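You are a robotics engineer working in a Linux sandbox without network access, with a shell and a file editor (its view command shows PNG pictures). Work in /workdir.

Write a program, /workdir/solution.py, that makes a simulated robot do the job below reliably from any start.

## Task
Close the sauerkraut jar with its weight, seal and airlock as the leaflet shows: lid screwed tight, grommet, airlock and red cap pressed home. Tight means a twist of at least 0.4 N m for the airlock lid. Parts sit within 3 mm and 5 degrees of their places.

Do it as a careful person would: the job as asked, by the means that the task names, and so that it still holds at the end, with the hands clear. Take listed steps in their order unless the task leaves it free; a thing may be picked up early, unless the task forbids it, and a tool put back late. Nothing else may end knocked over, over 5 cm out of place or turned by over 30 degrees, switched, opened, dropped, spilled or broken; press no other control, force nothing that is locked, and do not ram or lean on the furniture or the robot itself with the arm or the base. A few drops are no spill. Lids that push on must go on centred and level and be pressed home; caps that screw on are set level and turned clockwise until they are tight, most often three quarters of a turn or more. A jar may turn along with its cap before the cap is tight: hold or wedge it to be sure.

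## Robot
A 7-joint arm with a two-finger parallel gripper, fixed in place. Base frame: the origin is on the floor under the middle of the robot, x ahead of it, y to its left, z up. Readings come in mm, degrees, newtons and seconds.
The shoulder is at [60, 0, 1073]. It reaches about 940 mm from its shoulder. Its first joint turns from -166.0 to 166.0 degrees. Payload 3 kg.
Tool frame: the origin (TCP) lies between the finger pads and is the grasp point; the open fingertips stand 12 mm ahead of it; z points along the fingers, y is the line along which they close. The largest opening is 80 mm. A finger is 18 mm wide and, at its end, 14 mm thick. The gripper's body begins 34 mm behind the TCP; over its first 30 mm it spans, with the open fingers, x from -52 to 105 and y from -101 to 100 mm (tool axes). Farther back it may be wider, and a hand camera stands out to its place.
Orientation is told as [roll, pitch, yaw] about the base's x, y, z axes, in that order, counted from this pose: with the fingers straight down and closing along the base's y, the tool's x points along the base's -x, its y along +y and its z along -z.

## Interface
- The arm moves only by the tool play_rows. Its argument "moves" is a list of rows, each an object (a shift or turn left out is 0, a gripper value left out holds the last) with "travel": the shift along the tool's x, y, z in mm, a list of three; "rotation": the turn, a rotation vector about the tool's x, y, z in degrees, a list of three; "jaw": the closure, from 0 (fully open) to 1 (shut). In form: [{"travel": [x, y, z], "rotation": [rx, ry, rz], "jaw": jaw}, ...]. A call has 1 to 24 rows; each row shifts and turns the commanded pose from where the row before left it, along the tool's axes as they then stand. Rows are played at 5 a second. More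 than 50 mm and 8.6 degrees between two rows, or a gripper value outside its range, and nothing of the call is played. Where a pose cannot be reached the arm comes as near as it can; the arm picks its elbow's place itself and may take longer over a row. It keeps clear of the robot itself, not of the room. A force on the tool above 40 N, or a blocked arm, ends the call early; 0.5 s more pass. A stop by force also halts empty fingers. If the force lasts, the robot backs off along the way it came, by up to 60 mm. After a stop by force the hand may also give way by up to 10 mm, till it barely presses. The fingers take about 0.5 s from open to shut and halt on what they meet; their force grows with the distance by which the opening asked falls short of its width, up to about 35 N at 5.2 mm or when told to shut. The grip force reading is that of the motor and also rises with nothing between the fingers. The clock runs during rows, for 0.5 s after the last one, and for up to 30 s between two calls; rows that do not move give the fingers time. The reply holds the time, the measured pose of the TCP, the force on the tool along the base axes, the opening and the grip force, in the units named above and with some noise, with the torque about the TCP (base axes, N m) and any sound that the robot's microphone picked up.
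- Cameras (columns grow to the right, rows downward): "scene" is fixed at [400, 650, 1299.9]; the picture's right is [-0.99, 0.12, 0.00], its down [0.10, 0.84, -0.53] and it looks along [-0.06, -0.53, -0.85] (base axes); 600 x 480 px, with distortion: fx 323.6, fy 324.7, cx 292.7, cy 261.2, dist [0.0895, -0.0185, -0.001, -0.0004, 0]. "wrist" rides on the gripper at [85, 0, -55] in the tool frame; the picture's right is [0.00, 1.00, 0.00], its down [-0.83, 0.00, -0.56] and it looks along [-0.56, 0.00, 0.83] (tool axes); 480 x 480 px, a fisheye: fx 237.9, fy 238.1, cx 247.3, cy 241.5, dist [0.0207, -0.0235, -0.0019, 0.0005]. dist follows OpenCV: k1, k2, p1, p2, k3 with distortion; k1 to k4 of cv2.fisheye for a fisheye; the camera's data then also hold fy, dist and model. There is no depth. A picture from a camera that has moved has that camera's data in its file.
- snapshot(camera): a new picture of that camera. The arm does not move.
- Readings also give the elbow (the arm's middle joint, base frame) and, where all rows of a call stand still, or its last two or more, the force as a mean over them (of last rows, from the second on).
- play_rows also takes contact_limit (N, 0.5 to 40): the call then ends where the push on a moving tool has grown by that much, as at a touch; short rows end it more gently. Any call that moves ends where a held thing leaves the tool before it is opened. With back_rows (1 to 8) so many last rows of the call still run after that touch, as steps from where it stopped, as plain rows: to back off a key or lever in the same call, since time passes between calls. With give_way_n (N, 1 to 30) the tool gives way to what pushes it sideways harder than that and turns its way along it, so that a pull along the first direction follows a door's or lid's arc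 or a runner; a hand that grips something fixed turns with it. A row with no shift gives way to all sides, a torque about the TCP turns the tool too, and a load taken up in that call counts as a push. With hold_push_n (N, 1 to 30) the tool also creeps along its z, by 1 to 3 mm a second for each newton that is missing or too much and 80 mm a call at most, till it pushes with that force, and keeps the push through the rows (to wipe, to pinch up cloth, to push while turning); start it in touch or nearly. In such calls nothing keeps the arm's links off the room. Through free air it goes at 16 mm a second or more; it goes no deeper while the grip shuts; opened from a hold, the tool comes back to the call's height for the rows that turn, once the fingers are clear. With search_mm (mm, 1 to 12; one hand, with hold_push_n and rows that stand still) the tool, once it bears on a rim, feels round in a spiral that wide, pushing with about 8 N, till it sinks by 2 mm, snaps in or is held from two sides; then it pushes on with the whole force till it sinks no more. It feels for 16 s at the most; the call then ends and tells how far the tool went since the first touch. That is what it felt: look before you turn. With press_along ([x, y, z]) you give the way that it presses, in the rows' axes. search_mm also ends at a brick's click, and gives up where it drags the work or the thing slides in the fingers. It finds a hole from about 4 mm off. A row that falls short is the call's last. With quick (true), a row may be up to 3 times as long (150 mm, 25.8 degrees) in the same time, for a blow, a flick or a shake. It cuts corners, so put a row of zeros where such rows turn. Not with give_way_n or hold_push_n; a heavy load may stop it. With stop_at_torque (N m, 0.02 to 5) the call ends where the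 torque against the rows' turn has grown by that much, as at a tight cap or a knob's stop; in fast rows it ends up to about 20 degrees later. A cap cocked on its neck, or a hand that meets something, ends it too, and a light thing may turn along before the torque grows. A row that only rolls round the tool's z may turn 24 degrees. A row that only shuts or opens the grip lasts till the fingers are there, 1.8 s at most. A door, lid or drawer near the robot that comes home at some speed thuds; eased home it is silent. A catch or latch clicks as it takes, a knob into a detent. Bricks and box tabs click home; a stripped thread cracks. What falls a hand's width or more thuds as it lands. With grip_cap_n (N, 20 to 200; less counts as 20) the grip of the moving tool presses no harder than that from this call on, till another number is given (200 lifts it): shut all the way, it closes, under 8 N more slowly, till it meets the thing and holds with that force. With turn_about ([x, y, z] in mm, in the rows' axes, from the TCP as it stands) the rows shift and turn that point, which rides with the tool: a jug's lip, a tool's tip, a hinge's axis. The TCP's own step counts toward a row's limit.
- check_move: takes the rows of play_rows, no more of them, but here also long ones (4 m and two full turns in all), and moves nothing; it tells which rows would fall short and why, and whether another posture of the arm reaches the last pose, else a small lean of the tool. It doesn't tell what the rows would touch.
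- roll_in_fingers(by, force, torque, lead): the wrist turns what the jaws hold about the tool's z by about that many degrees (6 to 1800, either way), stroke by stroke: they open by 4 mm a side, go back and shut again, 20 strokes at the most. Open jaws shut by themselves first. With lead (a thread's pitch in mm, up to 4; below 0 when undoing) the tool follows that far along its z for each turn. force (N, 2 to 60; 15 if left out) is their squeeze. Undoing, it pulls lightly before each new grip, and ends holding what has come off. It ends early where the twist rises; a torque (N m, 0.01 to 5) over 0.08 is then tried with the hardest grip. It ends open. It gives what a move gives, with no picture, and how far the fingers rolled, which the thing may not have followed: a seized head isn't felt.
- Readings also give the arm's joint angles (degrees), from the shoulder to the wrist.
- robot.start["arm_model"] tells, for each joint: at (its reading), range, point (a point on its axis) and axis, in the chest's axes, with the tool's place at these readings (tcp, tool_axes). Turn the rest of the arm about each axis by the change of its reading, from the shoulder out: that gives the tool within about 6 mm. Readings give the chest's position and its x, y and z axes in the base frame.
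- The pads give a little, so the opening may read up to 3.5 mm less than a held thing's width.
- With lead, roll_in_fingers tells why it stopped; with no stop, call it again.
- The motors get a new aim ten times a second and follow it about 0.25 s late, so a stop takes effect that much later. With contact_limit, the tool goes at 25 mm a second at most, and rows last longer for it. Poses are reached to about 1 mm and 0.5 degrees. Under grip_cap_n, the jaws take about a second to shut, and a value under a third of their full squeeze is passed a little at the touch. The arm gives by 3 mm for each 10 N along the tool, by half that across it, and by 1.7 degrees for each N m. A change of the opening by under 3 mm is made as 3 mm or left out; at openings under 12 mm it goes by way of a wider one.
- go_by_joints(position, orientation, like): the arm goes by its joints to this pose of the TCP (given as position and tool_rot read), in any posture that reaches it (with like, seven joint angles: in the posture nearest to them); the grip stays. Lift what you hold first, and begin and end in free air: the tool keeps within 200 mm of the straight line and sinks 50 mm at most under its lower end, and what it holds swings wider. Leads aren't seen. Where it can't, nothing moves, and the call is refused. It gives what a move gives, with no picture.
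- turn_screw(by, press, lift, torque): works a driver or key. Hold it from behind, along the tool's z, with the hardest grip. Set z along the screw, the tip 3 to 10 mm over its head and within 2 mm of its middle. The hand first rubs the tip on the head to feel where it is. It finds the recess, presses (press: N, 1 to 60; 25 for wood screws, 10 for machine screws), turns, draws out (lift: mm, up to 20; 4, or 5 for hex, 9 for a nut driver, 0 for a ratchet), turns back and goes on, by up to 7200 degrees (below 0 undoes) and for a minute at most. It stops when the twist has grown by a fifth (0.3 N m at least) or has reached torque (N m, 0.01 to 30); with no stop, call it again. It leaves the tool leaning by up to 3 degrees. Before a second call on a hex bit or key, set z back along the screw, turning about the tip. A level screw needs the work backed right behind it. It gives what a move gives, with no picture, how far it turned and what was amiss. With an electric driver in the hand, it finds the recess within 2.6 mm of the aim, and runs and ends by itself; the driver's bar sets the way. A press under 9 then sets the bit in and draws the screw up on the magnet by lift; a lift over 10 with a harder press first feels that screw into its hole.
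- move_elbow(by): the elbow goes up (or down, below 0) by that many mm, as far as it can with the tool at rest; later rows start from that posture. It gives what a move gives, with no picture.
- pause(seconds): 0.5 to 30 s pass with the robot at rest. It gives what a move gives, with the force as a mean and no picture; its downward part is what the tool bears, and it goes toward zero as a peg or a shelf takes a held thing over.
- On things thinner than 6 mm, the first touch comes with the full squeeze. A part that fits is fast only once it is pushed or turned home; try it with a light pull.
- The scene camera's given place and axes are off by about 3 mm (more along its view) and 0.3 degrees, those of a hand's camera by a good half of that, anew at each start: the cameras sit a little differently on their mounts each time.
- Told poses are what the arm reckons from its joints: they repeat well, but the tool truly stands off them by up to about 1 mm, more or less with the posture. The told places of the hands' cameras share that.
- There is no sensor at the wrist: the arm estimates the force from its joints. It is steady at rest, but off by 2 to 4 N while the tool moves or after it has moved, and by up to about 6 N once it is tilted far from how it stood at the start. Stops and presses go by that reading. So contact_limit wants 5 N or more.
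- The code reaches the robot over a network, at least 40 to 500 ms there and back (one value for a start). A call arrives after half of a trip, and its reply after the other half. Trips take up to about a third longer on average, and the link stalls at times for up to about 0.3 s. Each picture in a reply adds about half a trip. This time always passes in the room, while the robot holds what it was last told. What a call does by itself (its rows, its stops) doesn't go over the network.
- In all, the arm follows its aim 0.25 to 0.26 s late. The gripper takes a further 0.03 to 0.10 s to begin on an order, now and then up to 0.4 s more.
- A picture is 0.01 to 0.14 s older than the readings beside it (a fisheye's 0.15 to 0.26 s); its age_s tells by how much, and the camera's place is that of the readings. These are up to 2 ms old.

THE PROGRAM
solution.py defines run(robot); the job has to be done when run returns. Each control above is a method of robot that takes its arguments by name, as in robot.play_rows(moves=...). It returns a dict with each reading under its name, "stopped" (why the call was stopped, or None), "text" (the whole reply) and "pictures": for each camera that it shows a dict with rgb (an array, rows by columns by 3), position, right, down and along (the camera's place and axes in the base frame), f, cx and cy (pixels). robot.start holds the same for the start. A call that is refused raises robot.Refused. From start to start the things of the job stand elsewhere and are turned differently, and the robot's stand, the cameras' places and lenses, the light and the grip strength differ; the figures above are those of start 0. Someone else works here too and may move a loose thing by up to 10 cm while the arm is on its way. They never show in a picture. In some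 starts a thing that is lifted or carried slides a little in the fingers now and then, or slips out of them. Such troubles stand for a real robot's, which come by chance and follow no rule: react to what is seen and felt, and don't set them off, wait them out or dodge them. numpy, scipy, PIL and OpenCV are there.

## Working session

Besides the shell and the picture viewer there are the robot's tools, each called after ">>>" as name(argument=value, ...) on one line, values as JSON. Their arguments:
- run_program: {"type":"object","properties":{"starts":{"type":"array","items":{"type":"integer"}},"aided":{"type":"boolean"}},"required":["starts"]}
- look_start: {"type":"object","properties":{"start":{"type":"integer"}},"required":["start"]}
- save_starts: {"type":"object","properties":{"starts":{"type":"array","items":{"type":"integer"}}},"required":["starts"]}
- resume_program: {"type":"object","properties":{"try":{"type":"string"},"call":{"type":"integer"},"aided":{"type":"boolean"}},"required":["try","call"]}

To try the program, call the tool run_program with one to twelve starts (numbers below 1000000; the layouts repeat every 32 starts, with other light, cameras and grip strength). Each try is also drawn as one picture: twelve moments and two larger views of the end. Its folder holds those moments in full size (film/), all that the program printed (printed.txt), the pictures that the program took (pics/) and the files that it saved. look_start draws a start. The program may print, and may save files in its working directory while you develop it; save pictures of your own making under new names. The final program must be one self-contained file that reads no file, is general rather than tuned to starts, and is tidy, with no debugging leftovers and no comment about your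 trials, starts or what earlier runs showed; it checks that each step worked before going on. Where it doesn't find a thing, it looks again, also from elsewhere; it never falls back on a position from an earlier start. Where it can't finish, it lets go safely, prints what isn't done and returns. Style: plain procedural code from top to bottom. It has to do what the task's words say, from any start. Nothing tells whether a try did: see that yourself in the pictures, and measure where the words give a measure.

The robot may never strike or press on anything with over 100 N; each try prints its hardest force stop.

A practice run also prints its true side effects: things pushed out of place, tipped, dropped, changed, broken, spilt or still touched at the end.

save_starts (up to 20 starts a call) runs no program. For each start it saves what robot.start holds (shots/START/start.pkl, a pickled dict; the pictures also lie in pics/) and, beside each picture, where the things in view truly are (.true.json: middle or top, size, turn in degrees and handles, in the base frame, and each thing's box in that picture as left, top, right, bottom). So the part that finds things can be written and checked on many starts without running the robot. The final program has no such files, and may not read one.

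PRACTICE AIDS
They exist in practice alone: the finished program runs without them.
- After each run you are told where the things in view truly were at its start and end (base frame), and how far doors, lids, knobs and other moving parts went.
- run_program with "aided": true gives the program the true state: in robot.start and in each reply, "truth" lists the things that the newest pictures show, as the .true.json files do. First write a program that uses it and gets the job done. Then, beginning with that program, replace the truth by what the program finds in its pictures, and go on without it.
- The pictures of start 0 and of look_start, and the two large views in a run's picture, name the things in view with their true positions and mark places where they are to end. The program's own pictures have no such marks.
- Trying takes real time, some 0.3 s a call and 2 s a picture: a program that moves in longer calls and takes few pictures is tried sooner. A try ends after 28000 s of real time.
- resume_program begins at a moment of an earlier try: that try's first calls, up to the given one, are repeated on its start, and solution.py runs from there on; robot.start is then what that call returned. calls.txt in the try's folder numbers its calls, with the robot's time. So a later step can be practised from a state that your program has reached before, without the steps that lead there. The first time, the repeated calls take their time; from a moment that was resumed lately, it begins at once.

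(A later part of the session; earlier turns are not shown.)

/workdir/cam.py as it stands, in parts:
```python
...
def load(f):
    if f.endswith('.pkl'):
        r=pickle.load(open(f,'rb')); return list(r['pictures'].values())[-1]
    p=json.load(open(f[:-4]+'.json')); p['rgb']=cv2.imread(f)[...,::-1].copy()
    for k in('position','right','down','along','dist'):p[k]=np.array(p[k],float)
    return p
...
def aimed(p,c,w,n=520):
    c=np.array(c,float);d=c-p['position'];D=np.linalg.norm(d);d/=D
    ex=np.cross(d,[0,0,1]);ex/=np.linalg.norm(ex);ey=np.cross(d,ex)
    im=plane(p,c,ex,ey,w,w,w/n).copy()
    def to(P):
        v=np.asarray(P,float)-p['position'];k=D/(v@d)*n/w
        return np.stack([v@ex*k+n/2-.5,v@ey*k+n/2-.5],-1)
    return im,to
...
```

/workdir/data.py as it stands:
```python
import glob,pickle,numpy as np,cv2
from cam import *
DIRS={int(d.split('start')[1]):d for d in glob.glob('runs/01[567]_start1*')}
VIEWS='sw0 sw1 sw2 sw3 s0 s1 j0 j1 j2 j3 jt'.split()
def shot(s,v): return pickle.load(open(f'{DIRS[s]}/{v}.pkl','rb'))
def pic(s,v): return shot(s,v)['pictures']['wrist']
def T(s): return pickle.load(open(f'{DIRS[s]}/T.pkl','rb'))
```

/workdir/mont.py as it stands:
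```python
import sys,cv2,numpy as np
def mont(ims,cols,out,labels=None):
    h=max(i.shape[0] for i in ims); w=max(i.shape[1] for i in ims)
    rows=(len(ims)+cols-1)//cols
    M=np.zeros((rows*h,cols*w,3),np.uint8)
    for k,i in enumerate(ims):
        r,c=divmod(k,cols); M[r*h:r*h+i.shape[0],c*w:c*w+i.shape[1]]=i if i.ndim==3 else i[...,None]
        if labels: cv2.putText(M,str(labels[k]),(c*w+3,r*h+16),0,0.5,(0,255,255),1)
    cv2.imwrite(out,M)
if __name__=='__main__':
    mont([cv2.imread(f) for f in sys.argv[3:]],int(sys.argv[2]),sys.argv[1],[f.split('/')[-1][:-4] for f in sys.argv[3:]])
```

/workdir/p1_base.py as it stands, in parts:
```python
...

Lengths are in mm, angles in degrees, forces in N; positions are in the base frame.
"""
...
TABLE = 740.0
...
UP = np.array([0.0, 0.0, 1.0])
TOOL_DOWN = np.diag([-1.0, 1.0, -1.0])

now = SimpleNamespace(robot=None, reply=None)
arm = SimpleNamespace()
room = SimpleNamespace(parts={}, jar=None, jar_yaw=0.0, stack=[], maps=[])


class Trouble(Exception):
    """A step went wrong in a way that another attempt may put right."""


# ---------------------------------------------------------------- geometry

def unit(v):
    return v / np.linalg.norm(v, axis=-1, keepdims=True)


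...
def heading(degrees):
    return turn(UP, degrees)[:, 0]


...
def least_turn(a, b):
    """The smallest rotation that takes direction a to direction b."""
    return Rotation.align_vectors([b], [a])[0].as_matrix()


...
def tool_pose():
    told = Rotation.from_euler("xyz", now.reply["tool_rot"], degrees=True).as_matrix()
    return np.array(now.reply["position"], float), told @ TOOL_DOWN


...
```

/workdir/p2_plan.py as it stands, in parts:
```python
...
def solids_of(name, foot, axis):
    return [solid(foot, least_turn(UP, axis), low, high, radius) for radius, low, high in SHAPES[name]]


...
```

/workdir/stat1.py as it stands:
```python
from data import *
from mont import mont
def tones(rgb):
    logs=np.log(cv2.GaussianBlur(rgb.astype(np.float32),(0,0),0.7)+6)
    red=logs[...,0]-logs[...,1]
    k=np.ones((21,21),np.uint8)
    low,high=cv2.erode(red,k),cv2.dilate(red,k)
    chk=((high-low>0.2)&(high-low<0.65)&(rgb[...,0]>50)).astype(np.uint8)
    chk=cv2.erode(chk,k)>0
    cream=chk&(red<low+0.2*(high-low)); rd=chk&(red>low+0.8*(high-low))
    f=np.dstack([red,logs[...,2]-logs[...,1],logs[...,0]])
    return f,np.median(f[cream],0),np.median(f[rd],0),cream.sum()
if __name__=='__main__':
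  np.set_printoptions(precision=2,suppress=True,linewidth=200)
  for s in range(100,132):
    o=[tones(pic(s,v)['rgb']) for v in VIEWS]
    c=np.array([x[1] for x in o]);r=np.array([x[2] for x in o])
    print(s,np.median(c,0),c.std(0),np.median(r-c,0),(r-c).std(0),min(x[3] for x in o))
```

View /workdir/tmp/a.png

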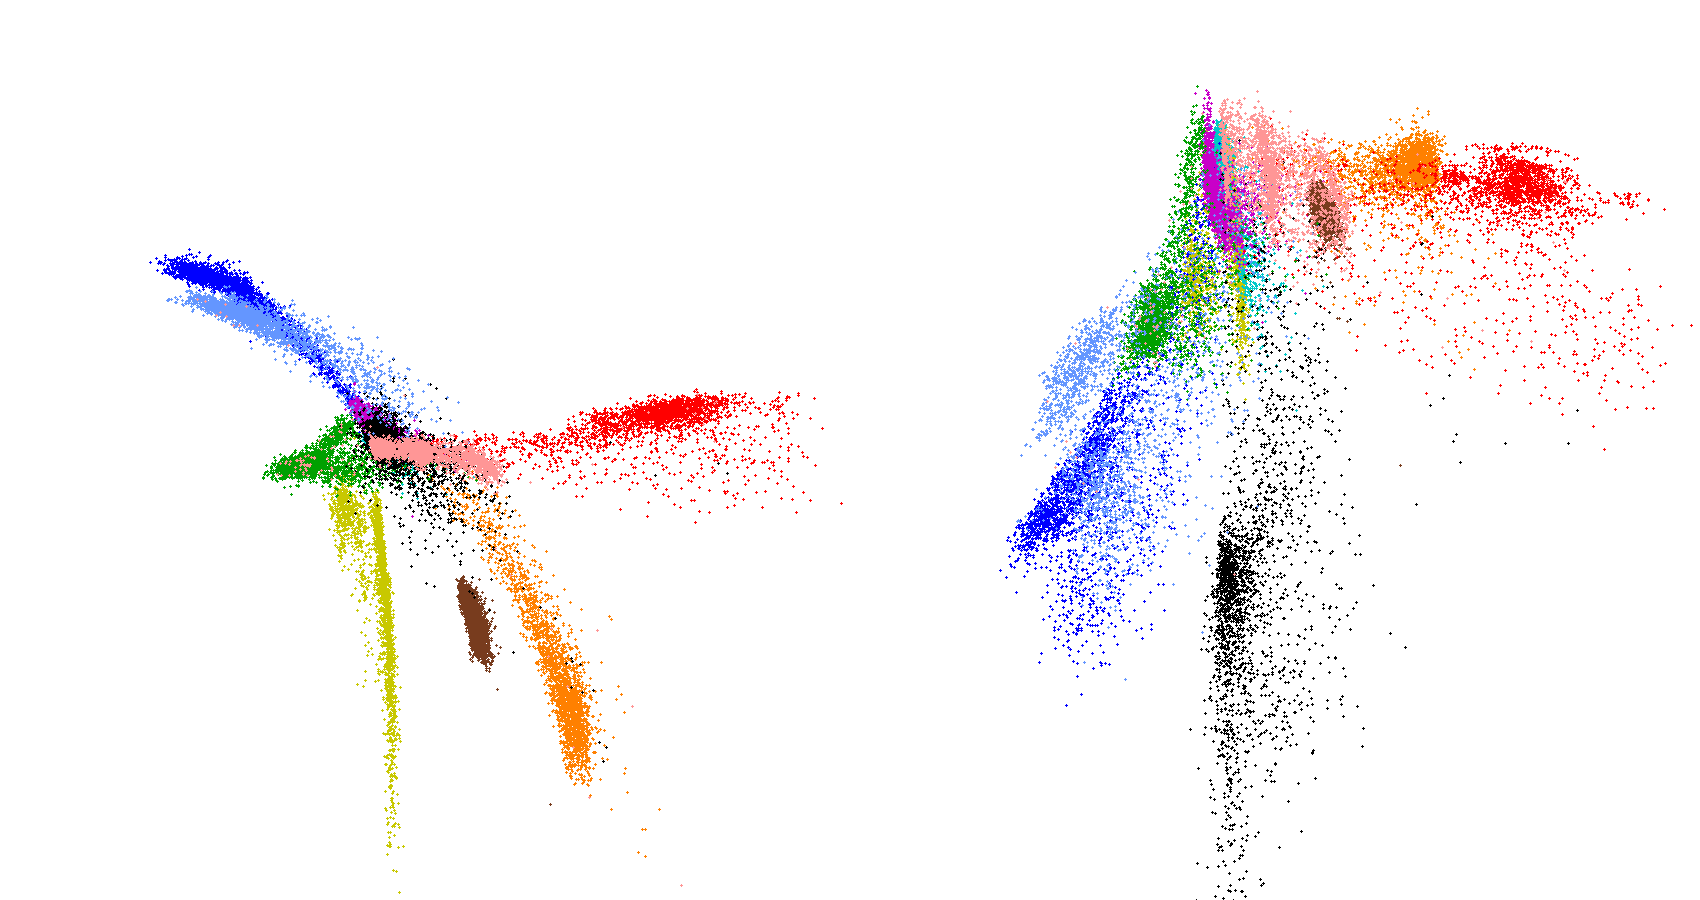

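```bash
cd /workdir && ls runs/0{04,05,06,07,08,09,10,11,12,13,14}_*/*.pkl | sed 's/runs\///' | tr '\n' ' '
```

```text
004_start0/a0.pkl 004_start0/a1.pkl 004_start0/a2.pkl 004_start0/a3.pkl 004_start0/block.pkl 004_start0/body0.pkl 004_start0/cap.pkl 004_start0/float.pkl 004_start0/jar0.pkl 004_start0/jar1.pkl 004_start0/lid.pkl 004_start0/seal.pkl 004_start0/weight.pkl 005_start26/body.pkl 005_start26/cap.pkl 005_start26/float.pkl 005_start26/grom.pkl 005_start26/jar.pkl 005_start26/jar2.pkl 005_start26/lid.pkl 005_start26/seal.pkl 005_start26/weight.pkl 006_start26/half.pkl 006_start26/shut.pkl 007_start26/lid_held.pkl 007_start26/lid_hover.pkl 007_start26/lid_over.pkl 007_start26/lid_touch.pkl 007_start26/seal_held.pkl 007_start26/seal_hover.pkl 007_start26/seal_in.pkl 007_start26/seal_over.pkl 007_start26/seal_touch.pkl 007_start26/weight_held.pkl 007_start26/weight_hover.pkl 007_start26/weight_in.pkl 007_start26/weight_over.pkl 008_start26/lid_held.pkl 008_start26/lid_hover.pkl 008_start26/lid_over.pkl 008_start26/lid_touch.pkl 008_start26/seal_held.pkl 008_start26/seal_hover.pkl 008_start26/seal_in.pkl 008_start26/seal_over.pkl 008_start26/seal_touch.pkl 008_start26/weight_held.pkl 008_start26/weight_hover.pkl 008_start26/weight_in.pkl 008_start26/weight_over.pkl 008_start58/lid_held.pkl 008_start58/lid_hover.pkl 008_start58/lid_over.pkl 008_start58/lid_touch.pkl 008_start58/seal_held.pkl 008_start58/seal_hover.pkl 008_start58/seal_in.pkl 008_start58/seal_over.pkl 008_start58/seal_touch.pkl 008_start58/weight_held.pkl 008_start58/weight_hover.pkl 008_start58/weight_in.pkl 008_start58/weight_over.pkl 009_start26/lid_on.pkl 010_start26/lid_on.pkl 011_start26/grommet_held.pkl 011_start26/grommet_hover.pkl 011_start26/grommet_in.pkl 011_start26/grommet_on.pkl 011_start26/grommet_on2.pkl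 011_start26/grommet_over.pkl 012_start26/body_held.pkl 012_start26/body_hover.pkl 012_start26/body_in.pkl 012_start26/body_on.pkl 012_start26/body_over.pkl 013_start26/cap_held.pkl 013_start26/cap_hover.pkl 013_start26/cap_in.pkl 013_start26/cap_on.pkl 013_start26/cap_over.pkl 013_start26/end.pkl 013_start26/float_held.pkl 013_start26/float_hover.pkl 013_start26/float_in.pkl 013_start26/float_on.pkl 013_start26/float_over.pkl 013_start26/top0.pkl 013_start26/top1.pkl 013_start26/top2.pkl 014_start26/cap_on.pkl 
```

```bash
cd /workdir && python - <<'E'
from cam import *
from mont import mont
fs=[f'runs/008_start26/{n}_{k}' for n in('weight','seal','lid') for k in('hover','over')]+[f'runs/011_start26/grommet_{k}' for k in('hover','over','on')]+[f'runs/012_start26/body_{k}' for k in('hover','held','over','on')]+[f'runs/013_start26/{k}' for k in('float_over','float_on','cap_over','cap_on','top0')]+['runs/008_start26/seal_in','runs/008_start26/weight_in']
mont([load(f+'.pkl')['rgb'][40:400,60:420,::-1] for f in fs],5,'tmp/a.png',[f.split('/')[-1] for f in fs])
E
```

```text
(no output)
```

View /workdir/tmp/a.png

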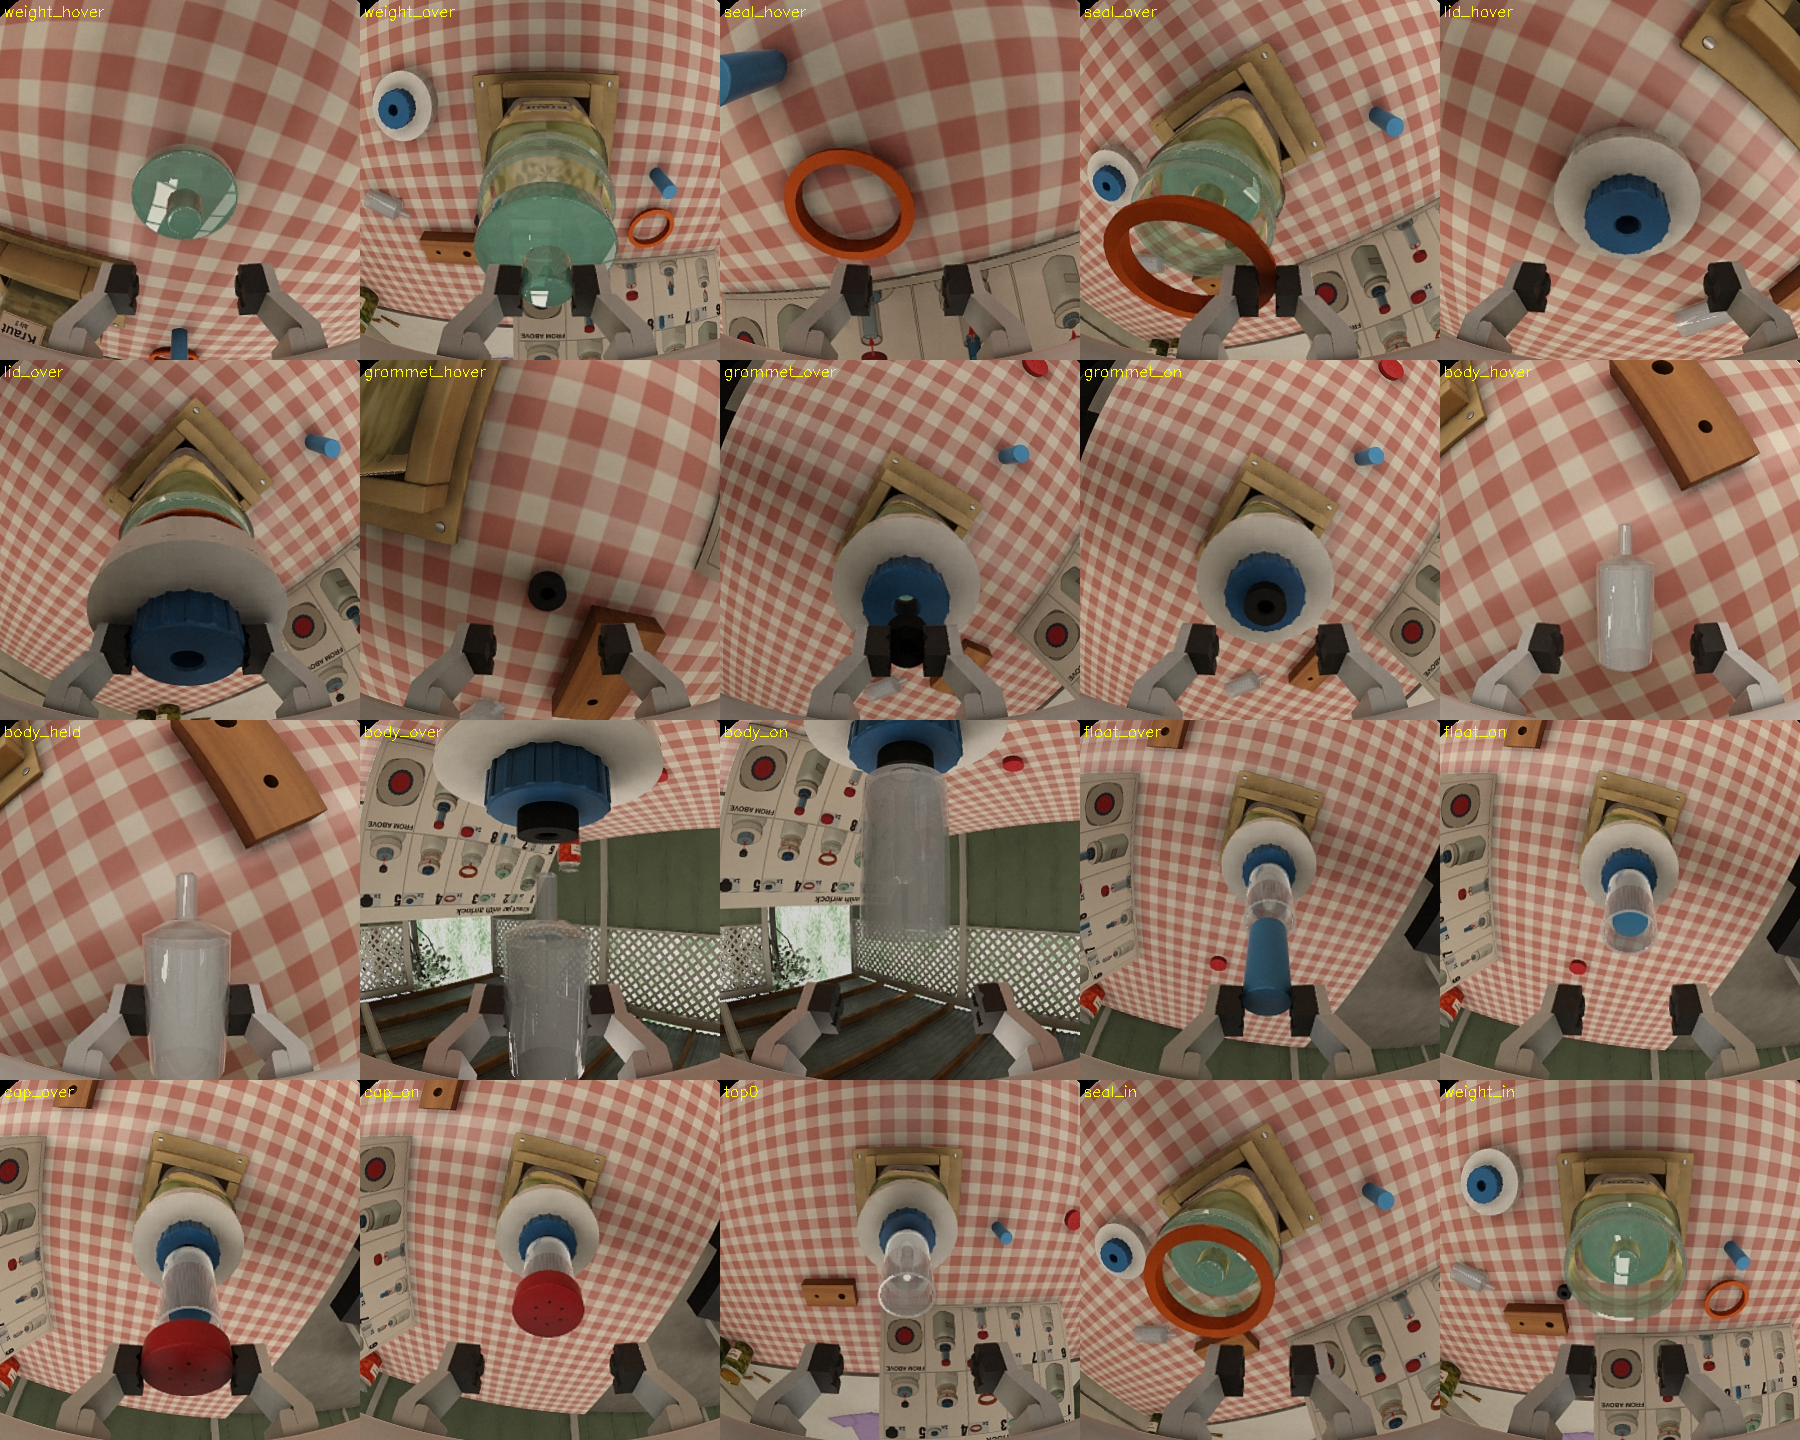

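```bash
cd /workdir && python - <<'E'
from stat1 import *
ims=[]
for p in(pic(120,'j1'),pic(127,'j2'),pic(118,'sw2'),load('runs/012_start26/body_held.pkl')):
    f,c,r,_=tones(p['rgb']);f=f-c
    R,B,L=np.moveaxis(f,-1,0)
    g=lambda x,a,b:cv2.cvtColor((np.clip((x-a)/(b-a),0,1)*255).astype(np.uint8),cv2.COLOR_GRAY2BGR)[:400]
    ims+=[p['rgb'][:400,:,::-1],g(L+.42*R,-1,.2),g(B+.1*R,-.12,.12),g(R,-.4,.6)]
mont(ims,4,'tmp/a.png')
E
```

```text
(no output)
```

View /workdir/tmp/a.png

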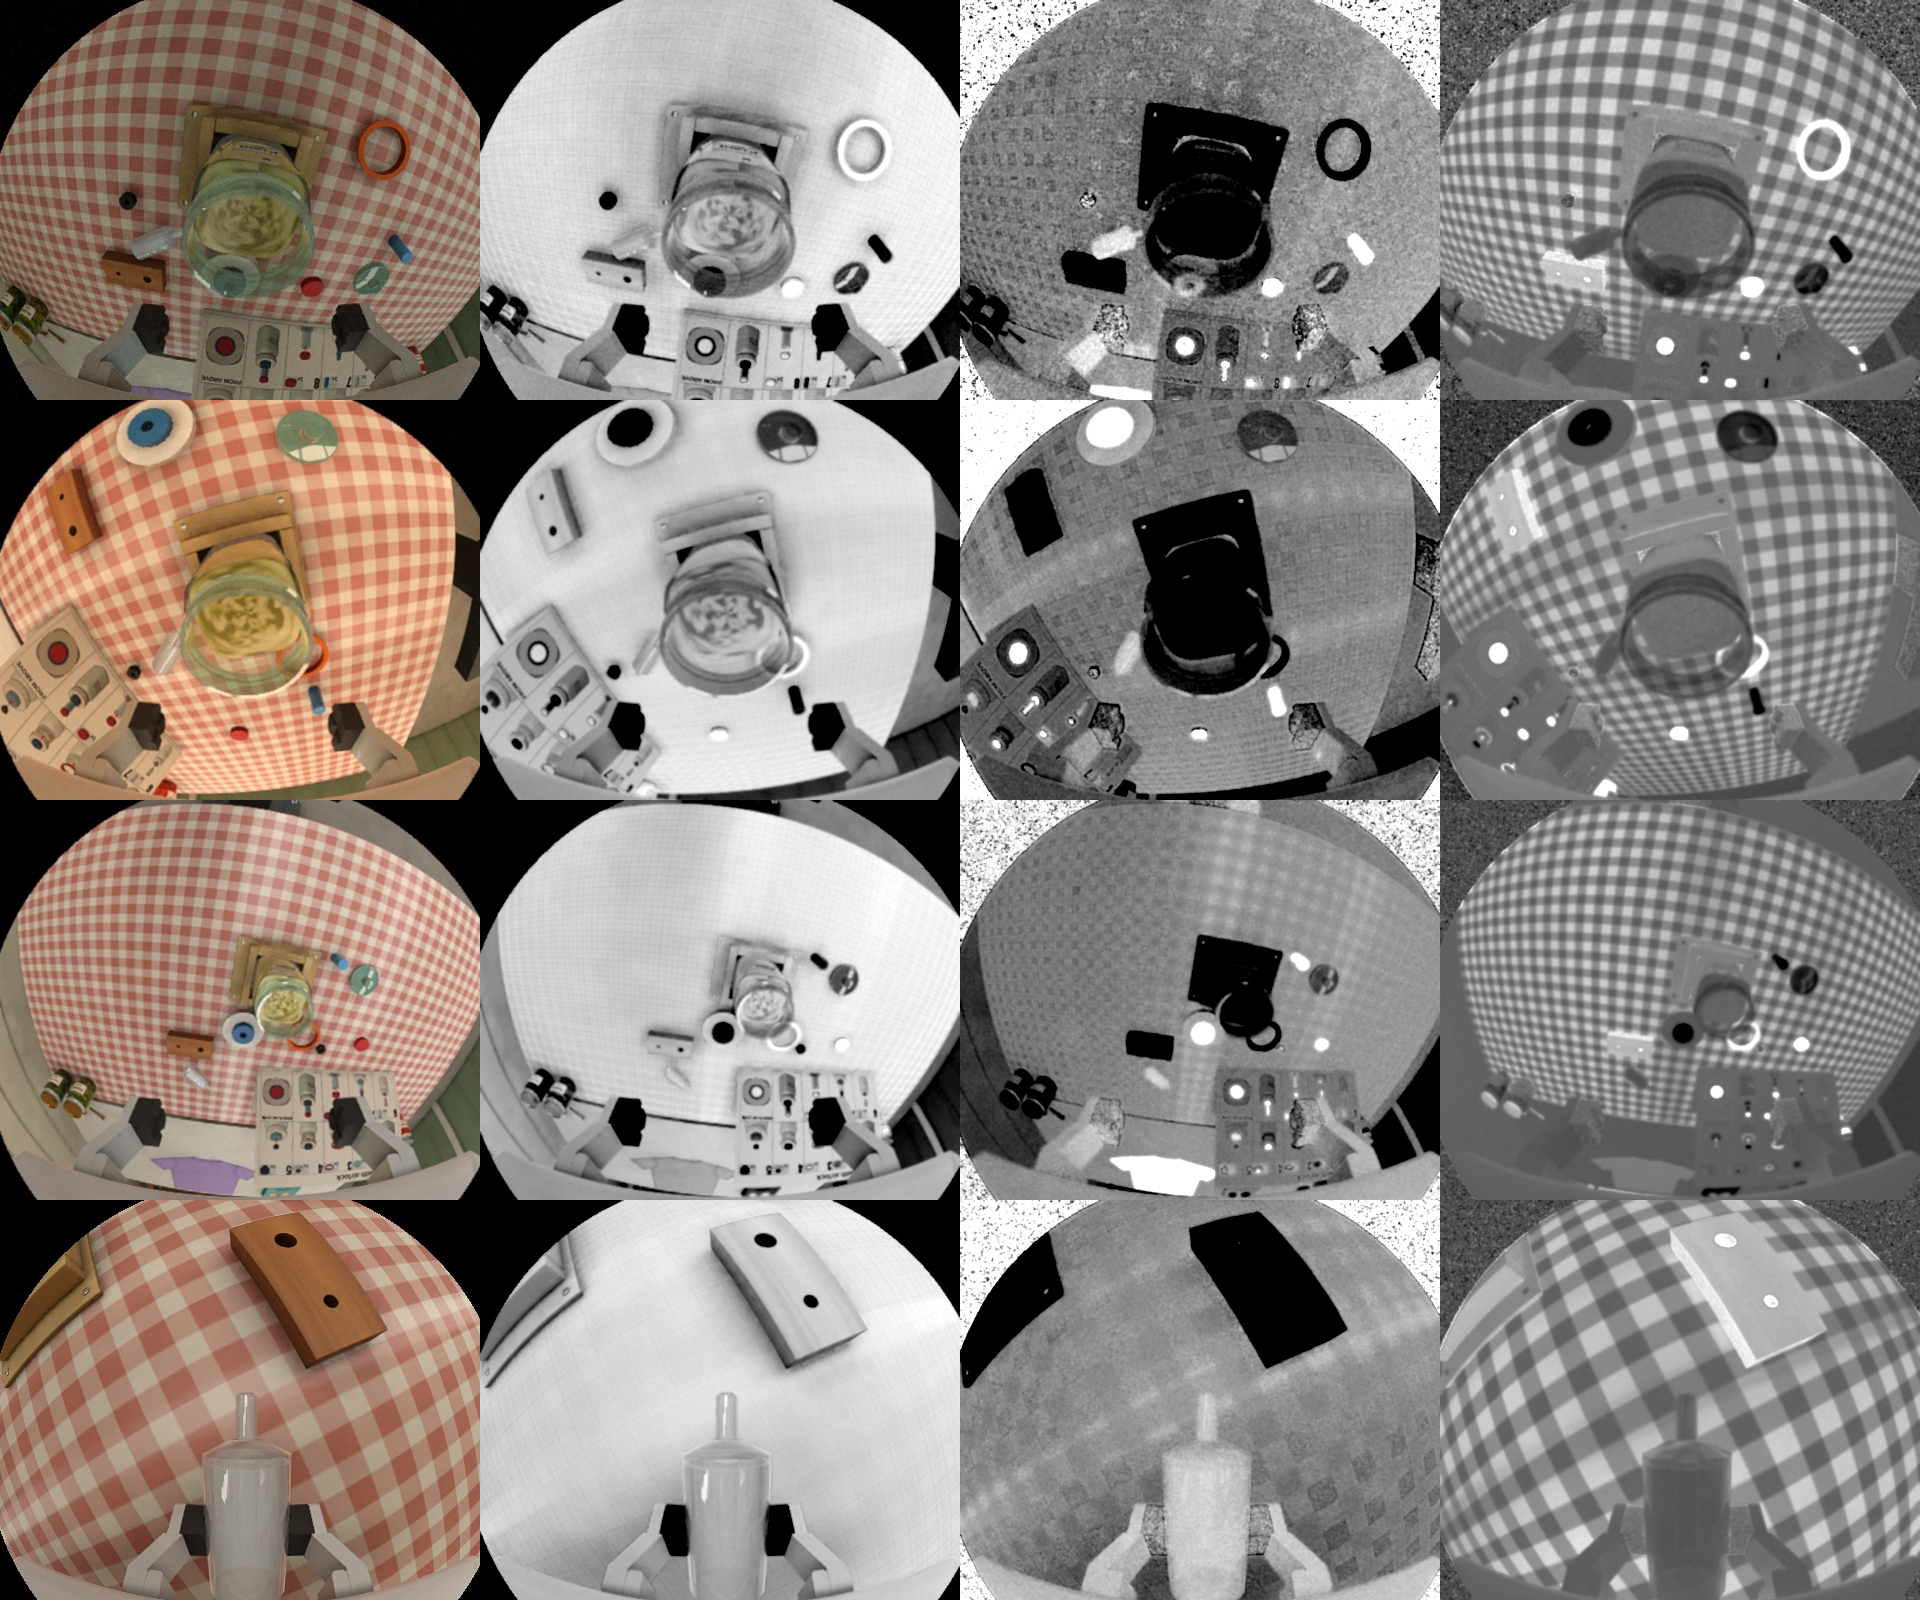

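```bash
cd /workdir && python - <<'E'
import re
s=open('p1_base.py').read()
s=s.replace('''TOOL_DOWN = np.diag([-1.0, 1.0, -1.0])
''','''TOOL_DOWN = np.diag([-1.0, 1.0, -1.0])
MAP_CORNER, MAP_CELL, MAP_SIZE = np.array([-400.0, -700.0]), 4.0, 450
RIM = 176.0

# Each part as coaxial tubes: outer radius, bottom, top, inner radius.
SHAPES = {
    "weight": [(35, 0, 12, 0), (10.5, 12, 36, 0)],
    "seal": [(36, 0, 10, 33), (41.5, 10, 13, 33)],
    "lid": [(46.5, 0, 20, 0), (25, 20, 37, 0)],
    "grommet": [(7, 0, 9, 0), (12, 9, 19, 0)],
    "body": [(4, 0, 20, 0), (11, 20, 23, 0), (17, 23, 84, 0)],
    "float": [(11, 0, 50, 0)],
    "cap": [(20, 0, 13, 0)],
}
''')
s=s.replace('''arm = SimpleNamespace()
''','''arm = SimpleNamespace()
camera = SimpleNamespace(rays=None, cream=None, error=np.zeros(6))
''')
open('p1_base.py','w').write(s)
s=open('p2_plan.py').read()
s=s.replace("for radius, low, high in SHAPES[name]]","for radius, low, high, _ in SHAPES[name]]")
open('p2_plan.py','w').write(s)
E
cat > p3_vision.py <<'E'


# ---------------------------------------------------------------- pictures

# How each thing looks, as (tone, value where the likeness is 0, value where it is 1).
BLUE = [("tint", 0.06, 0.22), ("red", 0.1, -0.2)]
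COLOURS = {
    "cloth": [("red", 0.07, 0.11), ("red", 0.6, 0.5), ("tint", -0.08, -0.05), ("tint", 0.1, 0.07), ("shade", -1, -0.8)],
    "jar": [("tint", -0.02, -0.1), ("red", 0.35, 0.25)],
    "weight": [("red", -0.03, -0.18), ("tint", 0.06, 0.02), ("tint", -0.25, -0.15)],
    "seal": [("red", 0.35, 0.55), ("tint", -0.1, -0.35)],
    "lid": BLUE,
    "grommet": [("shade", -0.5, -1.3), ("red", -0.35, -0.2), ("red", 0.7, 0.5)],
    "body": [("tint", 0.01, 0.06), ("tint", 0.2, 0.14), ("red", 0.2, 0.05)],
    "float": BLUE,
    "cap": [("red", 0.45, 0.85), ("tint", -0.2, 0)],
}
OUTLINES = {**SHAPES, "lid": SHAPES["lid"][1:], "jar": [(41.5, RIM - 20, RIM, 0)]}


def snapshot():
    picture = now.robot.snapshot(camera="wrist")["pictures"]["wrist"]
    logs = np.log(cv2.GaussianBlur(picture["rgb"].astype(np.float32), (0, 0), 0.7) + 6)
    view = SimpleNamespace(picture=picture, tool=tool_pose(), opening=now.reply["opening"], likeness={},
                           red=logs[..., 0] - logs[..., 1], blue=logs[..., 2] - logs[..., 1], light=logs[..., 0])
    aim(view, camera.error)
    return view


def aim(view, error):
    """Set a view's place and axes from the told ones and the error of the camera's mount."""
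    told = np.array([view.picture[key] for key in ("right", "down", "along")]).T
    view.eye = view.picture["position"] + told @ error[:3]
    view.axes = told @ Rotation.from_rotvec(error[3:], degrees=True).as_matrix()


def sample(view, image, points):
    """An image's values where these points show in the fisheye picture; 0 outside it."""
    picture = view.picture
    x, y, z = np.moveaxis(((points - view.eye) @ view.axes).astype(np.float32), -1, 0)
    aside = np.hypot(x, y) + 1e-6
    angle = np.minimum(np.arctan2(aside, z), 1.5)
    scale = angle * np.polyval([*picture["dist"][::-1], 1], angle ** 2) / aside
    pixels = np.stack([picture["cx"] + picture["f"] * scale * x, picture["cy"] + picture["fy"] * scale * y], axis=-1)
    return cv2.remap(image, pixels.astype(np.float32), None, cv2.INTER_LINEAR)


def in_sight(view, points):
    """Whether points are in the picture and hidden neither by the hand nor by the jar."""
    place, axes = view.tool
    eye, ray = (view.eye - place) @ axes, unit(points - view.eye) @ axes
    pixel = ray @ axes.T @ view.axes
    seen = (pixel[..., 2] > 0.5) & (abs(pixel[..., :2]).max(axis=-1) < 0.82) & (ray[..., 2] > -0.41 * ray[..., 0])
    for face in (-10, 0, 10):
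        _, y, z = np.moveaxis(eye + ray * (face - eye[0]) / np.minimum(ray[..., :1], -1e-3), -1, 0)
        out = abs(y) - view.opening / 2
        seen &= (z > 14) | (out < -2) | (out > 18 + 0.55 * (12 - z))
    if room.jar is not None:
        low = points[..., 2] < TABLE + 100
        seen &= ~(low & hits(view.eye - room.jar, points - room.jar, [(56, 45, 150, 0), (48, 150, RIM + 5, 0)]))
    return seen


def balance(views):
    """Find the colour of the cloth's cream squares, against which all tones are measured."""
    window, samples = np.ones((21, 21), np.uint8), []
    for view in views:
        low, high = cv2.erode(view.red, window), cv2.dilate(view.red, window)
        chequered = cv2.erode(np.uint8((high - low > 0.2) & (high - low < 0.65) & (view.light > 4)), window)
        cream = (chequered > 0) & (view.red < low + 0.2 * (high - low))
        samples.append(np.column_stack([view.red[cream], view.blue[cream], view.light[cream]]))
    camera.cream = np.median(np.vstack(samples), axis=0)


def likeness(view, name):
    """How much each pixel looks like this thing. Tint and shade are the same on all squares of the cloth."""
    if name not in view.likeness:
        red = view.red - camera.cream[0]
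        tint, shade = view.blue - camera.cream[1] + 0.1 * red, view.light + 0.42 * red
        cloth = (abs(red - 0.3) < 0.15) & (abs(tint) < 0.05) & (view.light > 4)
        shade = shade - (np.median(shade[cloth]) if cloth.sum() > 2000 else camera.cream[2])
        tones = {"red": red, "tint": tint, "shade": shade}
        ramps = [np.clip((tones[tone] - none) / (full - none), 0, 1) for tone, none, full in COLOURS[name]]
        view.likeness[name] = np.prod(ramps, axis=0).astype(np.float32)
    return view.likeness[name]


def calibrate(views):
    """Find the error of the camera's mount that makes the cloth agree between these views."""
    points = map_points(0)[::2, ::2]
    points = points[np.linalg.norm(points - room.jar, axis=-1) < 330][None]
    on_cloth = [cv2.erode(cv2.dilate(likeness(view, "cloth"), np.ones((25, 25))), np.ones((41, 41))) for view in views]
    valid = np.array([in_sight(view, points) & (sample(view, mask, points) > 0.5) for view, mask in zip(views, on_cloth)])
    patterns = [cv2.GaussianBlur(view.red, (0, 0), 1.2) for view in views]
    spread = np.array([1.5, 1.5, 1.5, 0.15, 0.15, 0.15])

    def misfit(scaled):
        for view in views:
            aim(view, scaled * spread)
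        values = np.array([sample(view, pattern, points) for view, pattern in zip(views, patterns)])
        mean = (values * valid).sum(axis=0) / np.maximum(valid.sum(axis=0), 1)
        return np.append((values - mean)[valid], 0.05 * scaled)

    def slopes(scaled):
        return np.column_stack([(misfit(scaled + step) - misfit(scaled - step)) / 0.6 for step in 0.3 * np.eye(6)])

    camera.error = spread * least_squares(misfit, np.zeros(6), slopes, loss="cauchy", f_scale=0.05, max_nfev=12).x
    misfit(camera.error / spread)


# ---------------------------------------------------------------- fitting outlines

def hits(eye, points, tubes):
    """Whether the lines from the eye through points meet any of these upright tubes."""
    ray = points - eye
    slope = ray[..., :2] / np.where(abs(ray[..., 2:]) < 1e-6, 1e-6, ray[..., 2:])
    closest = eye[2] - slope @ eye[:2] / ((slope ** 2).sum(axis=-1) + 1e-12)
    hit = np.zeros(points.shape[:-1], bool)
    for outer, low, high, inner in tubes:
        near, bottom, top = (np.linalg.norm(eye[:2] + slope * (height - eye[2]), axis=-1)
                             for height in (np.clip(closest, low, high)[..., None], low, high))
        hit |= (near < outer) & (np.maximum(bottom, top) >= inner)
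    return hit


def outline(name, part, eye):
    """Points on a part's outline as seen from the eye, and the outward directions there."""
    axes, tubes = least_turn(UP, part.axis), OUTLINES[name]
    eye = (eye - part.foot) @ axes
    points, tangents = [], []
    for outer, low, high, inner in tubes:
        for radius in {outer, inner} - {0}:
            around = np.linspace(0, 2 * np.pi, int(24 + radius), endpoint=False)
            ring = np.column_stack([np.cos(around), np.sin(around), 0 * around])
            points += [radius * ring + low * UP, radius * ring + high * UP]
            tangents += [ring[:, [1, 0, 2]] * [-1, 1, 0]] * 2
        heights = np.arange(low + 1, high, 3.0)[:, None] * UP
        for side in (-1, 1):
            around = np.arctan2(eye[1], eye[0]) + side * np.arccos(outer / max(outer, np.hypot(*eye[:2])))
            points.append(heights + [outer * np.cos(around), outer * np.sin(around), 0])
            tangents.append(0 * heights + UP)
    points = np.vstack(points)
    outward = unit(np.cross(points - eye, np.vstack(tangents)))
    points, outward = np.vstack([points, points]), np.vstack([outward, -outward])
    keep = hits(eye, points - 0.3 * outward, tubes) & ~hits(eye, points + 0.3 * outward, tubes)
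    return part.foot + points[keep] @ axes.T, outward[keep] @ axes.T


def edges(name, part, view, reach):
    """Where the picture has the part's edge, measured outward from its expected outline, and how plainly."""
    points, outward = outline(name, part, view.eye)
    pixel = np.linalg.norm(points.mean(axis=0) - view.eye) / view.picture["f"]
    offsets = np.linspace(-1, 1, 29) * (reach + 3.5 * pixel)
    lines = points[:, None] + offsets[:, None] * outward[:, None]
    profile = sample(view, likeness(view, name), lines)
    fall = cv2.GaussianBlur(np.float32(-np.gradient(profile, axis=1)), (0, 0), pixel / np.diff(offsets)[0], sigmaY=0.01)
    best = np.argmax(fall * np.exp(-0.5 * (offsets / offsets[-1]) ** 2), axis=1)
    fall = np.maximum(fall, 0) * (abs(offsets - offsets[best, None]) < 2.5 * pixel + np.diff(offsets)[0])
    strength = fall.sum(axis=1)
    found = fall @ offsets / (strength + 1e-6)
    seen = in_sight(view, points) & in_sight(view, points + (found[:, None] + 2 * pixel) * outward)
    return SimpleNamespace(points=points[seen], outward=outward[seen], found=found[seen], strength=strength[seen],
                           pixel=pixel + 0 * found[seen], share=seen / len(seen))


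def fit(name, guess, views, slack, reach=8.0, frame=np.eye(3)):
    """Fit a part's outline to the views; slack is how far it may shift (mm) and tip (degrees) in the frame's axes.

    The result's score is the part of the visible outline that agrees with the pictures.
    """
    middle = (OUTLINES[name][0][1] + OUTLINES[name][-1][2]) / 2
    spread = np.array([*slack[:3], *np.radians(slack[3:]), 0.3])
    part, change = guess, np.zeros(7)
    for span in reach * np.array([1, 0.7, 0.4, 0.2, 0.1, 0]):
        found = [edges(name, part, view, span) for view in views]
        points, outward, offset, strength, pixel, share = (
            np.concatenate([getattr(edge, key) for edge in found])
            for key in ("points", "outward", "found", "strength", "pixel", "share"))
        lever = np.cross(points - part.foot - middle * part.axis, outward)
        slopes = np.column_stack([outward @ frame, lever @ frame, np.ones(len(points))]) * spread
        step = np.zeros(7)
        for _ in range(4):
            weight = strength ** 2 / (pixel ** 2 + ((offset - slopes @ step) / (0.7 + span / 3)) ** 2) / 2
            step = np.linalg.solve(slopes.T * weight @ slopes + np.eye(7), slopes.T * weight @ offset - change * ([1] * 6 + [0]))
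        change[:6] += step[:6]
        axis = Rotation.from_rotvec(frame @ (change * spread)[3:6]).apply(guess.axis)
        part = SimpleNamespace(foot=guess.foot + frame @ (change * spread)[:3] + middle * (guess.axis - axis), axis=axis)
    agree = np.minimum(strength / 0.7, 1) * np.exp(-0.5 * ((offset - slopes @ step) / (0.5 * pixel + 0.3)) ** 2)
    part.score = agree.sum() / max(len(agree), 15) * min(1, share.sum() / 0.3)
    part.swell = step[6] * spread[6]
    return part


def map_points(height):
    along = (np.arange(MAP_SIZE) + 0.5) * MAP_CELL
    x, y = np.meshgrid(along + MAP_CORNER[0], along + MAP_CORNER[1])
    return np.dstack([x, y, 0 * x + TABLE + height])
E
cat > off.py <<'E'
# offline harness
from data import *
import time
exec(open('p1_base.py').read()+open('p2_plan.py').read()+open('p3_vision.py').read())
np.set_printoptions(precision=2,suppress=True,linewidth=200)
class Fake:
    def snapshot(self,camera): return self.r
now.robot=Fake()
def getview(f):
    r=pickle.load(open(f,'rb'));now.robot.r=r;now.reply=r['reply'];return snapshot()
def views_of(s,names=VIEWS):
    camera.error=np.zeros(6);room.jar=None;room.parts={};room.maps=[]
    V=[getview(f'{DIRS[s]}/{v}.pkl') for v in names];balance(V);return V
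def P(foot,axis=UP):return SimpleNamespace(foot=np.array(foot,float),axis=np.array(axis,float))
def truepart(t,n):
    c=np.array(t[n]['centre'])
    if n=='body':
        a=-heading(t[n]['yaw']);return P(c-42*a,a)
    return P([c[0],c[1],740 if n=='jar' else t[n]['foot_top_z'][0]])
def overlay(v,n,part,w=None,size=300):
    c=part.foot+part.axis*(OUTLINES[n][0][1]+OUTLINES[n][-1][2])/2
    p=dict(v.picture,position=v.eye,right=v.axes[:,0],down=v.axes[:,1],along=v.axes[:,2])
    w=w or {'grommet':50,'cap':70,'float':80}.get(n,120)
    im,to=aimed(p,c,w,size);e=edges(n,part,v,0)
    for q,f,s_ in zip(to(e.points),to(e.points+e.found[:,None]*e.outward),e.strength):
        cv2.circle(im,tuple((q*16).astype(int)),10,(0,255,0),-1,cv2.LINE_AA,4)
        if s_>.3:cv2.circle(im,tuple((f*16).astype(int)),10,(255,0,255),-1,cv2.LINE_AA,4)
    return im
from mont import mont
E
cat > t1.py <<'E'
from off import *
E_=[]
for s in range(100,132):
    t,_=T(s);V=views_of(s);J=truepart(t,'jar');room.jar=J.foot
    t0=time.time();a=fit('jar',P(J.foot+[4,-3,0]),V[6:10],(9,9,.3,0,0,0));t1=time.time()
    calibrate(V[6:10]);t2=time.time();e1=camera.error.copy()
    b=fit('jar',P(J.foot+[4,-3,0]),V[6:10],(9,9,3,0,0,0))
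    one=np.array([fit('jar',b,[v],(9,9,0,0,0,0)).foot-b.foot for v in V[6:10]])
    calibrate(V[1:]);
    print(s,a.foot-J.foot,b.foot-J.foot,round(b.score,2),round(b.swell,2),one.std(0)[:2],e1,camera.error,round(t1-t0,2),round(t2-t1,2))
E
python t1.py
```

```text
100 [ 0.11 -1.12 -0.56] [-0.1  -1.57 -1.7 ] 0.37 -0.06 [0.72 0.87] [ 0.9   0.34 -2.33 -0.14 -0.35  0.52] [-0.01 -0.26 -1.11 -0.18  0.04  0.01] 0.06 0.42
101 [ 0.63 -0.71  0.17] [ 0.71 -0.59 -1.99] 0.33 -0.35 [1.   1.55] [ 3.08 -2.32 -1.13  0.09 -0.04 -0.36] [ 3.07 -2.53 -0.86  0.08 -0.15  0.06] 0.06 0.44
102 [ 0.51 -0.75 -0.39] [ 0.87 -1.65 -3.4 ] 0.34 -0.23 [0.81 1.3 ] [ 0.75 -0.61  0.16 -0.06  0.12  0.06] [-0.59 -0.58  0.32 -0.03  0.25  0.29] 0.06 0.27
103 [-0.41  0.2  -0.32] [-0.2  -0.06  2.69] 0.4 -0.34 [0.45 1.05] [ 1.62  3.04 -6.67 -0.22 -0.21  0.05] [ 1.51  0.78  0.62 -0.23 -0.09 -0.21] 0.06 0.56
104 [-0.27 -0.85 -0.28] [-0.82 -0.98 -2.65] 0.39 -0.57 [0.69 1.07] [-1.08  1.04 -1.55  0.05 -0.12  0.19] [-1.01  0.43 -0.33  0.03 -0.01 -0.08] 0.05 0.35
105 [-0.31 -1.   -0.24] [-0.66 -1.06 -0.85] 0.36 -0.11 [0.84 1.07] [ 0.99 -1.24 -2.79 -0.22 -0.25  0.15] [ 0.41 -1.46 -1.48 -0.2  -0.03 -0.15] 0.06 0.29
106 [ 2.02 -2.69 -0.15] [ 0.76 -2.74 -4.37] 0.35 -0.31 [0.95 0.69] [ 0.59 -0.44 -0.64 -0.13 -0.07 -0.17] [-1.53 -0.77 -2.47 -0.28  0.32 -0.09] 0.05 0.29
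107 [ 0.71 -1.44 -0.38] [ 0.14 -0.87 -4.84] 0.39 -0.21 [0.65 0.48] [ 0.02 -2.12  2.48 -0.06  0.29 -0.36] [ 0.34 -0.45 -0.88  0.02  0.12  0.09] 0.06 0.44
108 [ 0.89 -0.47 -0.24] [ 0.55 -0.73 -5.21] 0.33 -0.44 [0.9  1.54] [2.07 0.02 0.99 0.02 0.19 0.02] [ 2.27  0.75 -1.22  0.02  0.16  0.06] 0.06 0.36
109 [ 1.48  1.45 -0.17] [-0.38 -0.71 -4.81] 0.35 -0.14 [0.46 0.73] [-0.27  0.44  0.58 -0.02  0.05 -0.02] [ 0.08  1.31 -2.43 -0.08  0.07 -0.12] 0.06 0.45
110 [ 4.66  0.23 -0.29] [ 3.76 -0.78 -3.44] 0.31 -0.38 [2.22 0.51] [-0.89 -0.65 -0.66 -0.08  0.04  0.04] [-1.69 -0.23 -2.2  -0.09  0.19 -0.02] 0.06 0.21
111 [ 0.99  0.84 -0.15] [ 1.19  0.44 -1.71] 0.35 -0.11 [1.06 1.04] [-1.24  0.31  1.84  0.17  0.39 -0.54] [ 0.27 -0.25  2.34  0.09 -0.02 -0.01] 0.06 0.31
112 [ 2.03  0.12 -0.48] [1.07 0.16 2.15] 0.36 -0.08 [0.7  0.76] [-0.78  3.04 -3.55 -0.04  0.2  -0.18] [-0.    2.35  1.6   0.05  0.08 -0.11] 0.04 0.41
113 [-0.88  0.16 -0.52] [-0.91 -0.71  0.84] 0.3 -0.08 [0.99 1.01] [ 1.18  2.53 -0.9  -0.08  0.1  -0.01] [ 0.8   0.73  4.85 -0.09  0.21 -0.11] 0.06 0.39
114 [-1.05 -2.18 -0.38] [-0.64 -2.52 -1.03] 0.4 -0.0 [0.16 0.71] [ 1.42  1.15 -0.16 -0.2   0.05  0.35] [ 1.95 -0.06  1.77 -0.31 -0.08  0.38] 0.06 0.43
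115 [-0.43 -0.16 -0.35] [-0.61 -0.22 -1.07] 0.39 -0.41 [0.68 0.21] [-1.06 -0.25 -0.39 -0.19  0.39 -0.46] [-0.92 -0.51  1.29 -0.16  0.23 -0.03] 0.06 0.42
116 [ 0.05  0.61 -0.37] [ 0.3  -0.02 -7.38] 0.32 -0.32 [1.45 1.35] [-1.01 -1.87  3.72  0.01 -0.14 -0.11] [-1.64  1.21 -3.24  0.1   0.02 -0.18] 0.06 0.41
117 [ 0.65 -0.5  -0.26] [ 0.8  -0.56 -3.64] 0.31 -0.2 [1.22 2.4 ] [ 0.25 -0.97  6.3  -0.08 -0.01  0.02] [ 0.28 -0.4   4.73 -0.09 -0.02  0.1 ] 0.06 0.6
118 [ 0.69  1.59 -0.03] [-0.69 -0.34 -5.23] 0.33 -0.39 [0.62 1.84] [ 0.31  0.03  0.81 -0.17  0.14 -0.27] [ 1.21  0.95 -2.01 -0.18 -0.1   0.04] 0.06 0.35
119 [ 2.7  -1.18 -0.42] [ 1.17 -1.52 -2.57] 0.38 -0.26 [0.41 0.38] [ 0.26  1.16 -0.24  0.05  0.03 -0.04] [-0.05  1.27  0.36  0.09 -0.01  0.16] 0.06 0.21
120 [ 0.84 -0.19 -0.31] [ 0.14 -0.26 -2.78] 0.31 -0.29 [0.83 1.19] [ 0.12 -1.86 -2.04 -0.17 -0.5   0.72] [-1.67 -2.23 -2.67 -0.27  0.15 -0.14] 0.06 0.42
121 [-0.18 -0.7  -0.35] [ 0.37 -0.28 -4.96] 0.35 -0.17 [0.77 1.07] [ 0.28 -2.2   0.13  0.03  0.25 -0.28] [ 1.75 -1.13 -4.12 -0.03 -0.12  0.09] 0.07 0.56
122 [ 0.08 -1.82 -0.21] [ 0.31 -1.07 -1.31] 0.34 -0.32 [0.68 1.21] [ 0.65 -0.95 -2.24  0.06 -0.11  0.06] [ 0.32 -0.16  0.58  0.35  0.01 -0.13] 0.06 0.42
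123 [ 0.46 -1.3  -0.2 ] [ 0.26 -1.55 -6.65] 0.32 -0.38 [1.63 1.19] [ 0.59 -1.78  2.79 -0.12  0.26  0.07] [ 1.08  0.17 -2.59 -0.15  0.24  0.04] 0.05 0.48
124 [-0.1  -0.79 -0.36] [-0.13 -0.37 -0.79] 0.35 -0.06 [0.78 0.87] [ 1.59 -0.05 -0.56 -0.16 -0.01 -0.06] [ 2.2  -0.53  2.12 -0.12 -0.19  0.2 ] 0.06 0.19
125 [-0.29  0.37 -0.5 ] [-0.52 -0.02 -6.54] 0.37 -0.39 [0.78 0.72] [ 0.86 -3.04  2.18 -0.28 -0.06 -0.07] [ 0.41 -1.52 -2.27 -0.28  0.06 -0.17] 0.06 0.46
126 [-0.02  0.13 -0.14] [-0.47 -0.8  -2.95] 0.33 -0.25 [0.89 0.82] [-0.3   2.24 -0.22 -0.09  0.36 -0.5 ] [ 1.28  3.87 -2.69  0.   -0.11  0.12] 0.06 0.45
127 [ 0.08 -0.55 -0.23] [ 0.17 -1.29 -3.61] 0.3 -0.32 [0.49 1.75] [ 0.88 -1.77  0.13 -0.15 -0.05 -0.03] [ 1.18 -1.13 -3.75 -0.29 -0.03 -0.2 ] 0.06 0.3
128 [-0.3   2.41 -0.27] [ 0.3   0.13 -2.13] 0.29 -0.31 [1.06 2.08] [ 0.68  1.71  0.1  -0.    0.32  0.07] [1.29 1.63 0.84 0.01 0.21 0.15] 0.05 0.39
129 [-0.39 -0.99 -0.39] [-0.93 -1.07 -0.77] 0.42 -0.11 [0.55 0.42] [ 0.05  0.27 -6.44 -0.23 -0.09  0.35] [-0.17 -0.51 -2.73 -0.17  0.13 -0.04] 0.06 0.4
130 [-0.23 -0.51 -0.23] [-0.36 -0.91 -4.35] 0.39 -0.48 [0.72 0.33] [-0.49  0.09  1.3  -0.    0.33 -0.41] [ 0.4   0.51 -0.38 -0.03  0.07  0.01] 0.07 0.52
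131 [-1.28 -0.84 -0.38] [-1.19 -1.05 -1.48] 0.35 -0.36 [0.97 1.19] [-0.96  0.4  -1.25 -0.09  0.03  0.02] [-1.21 -0.11  0.8  -0.03  0.08 -0.01] 0.06 0.29
```

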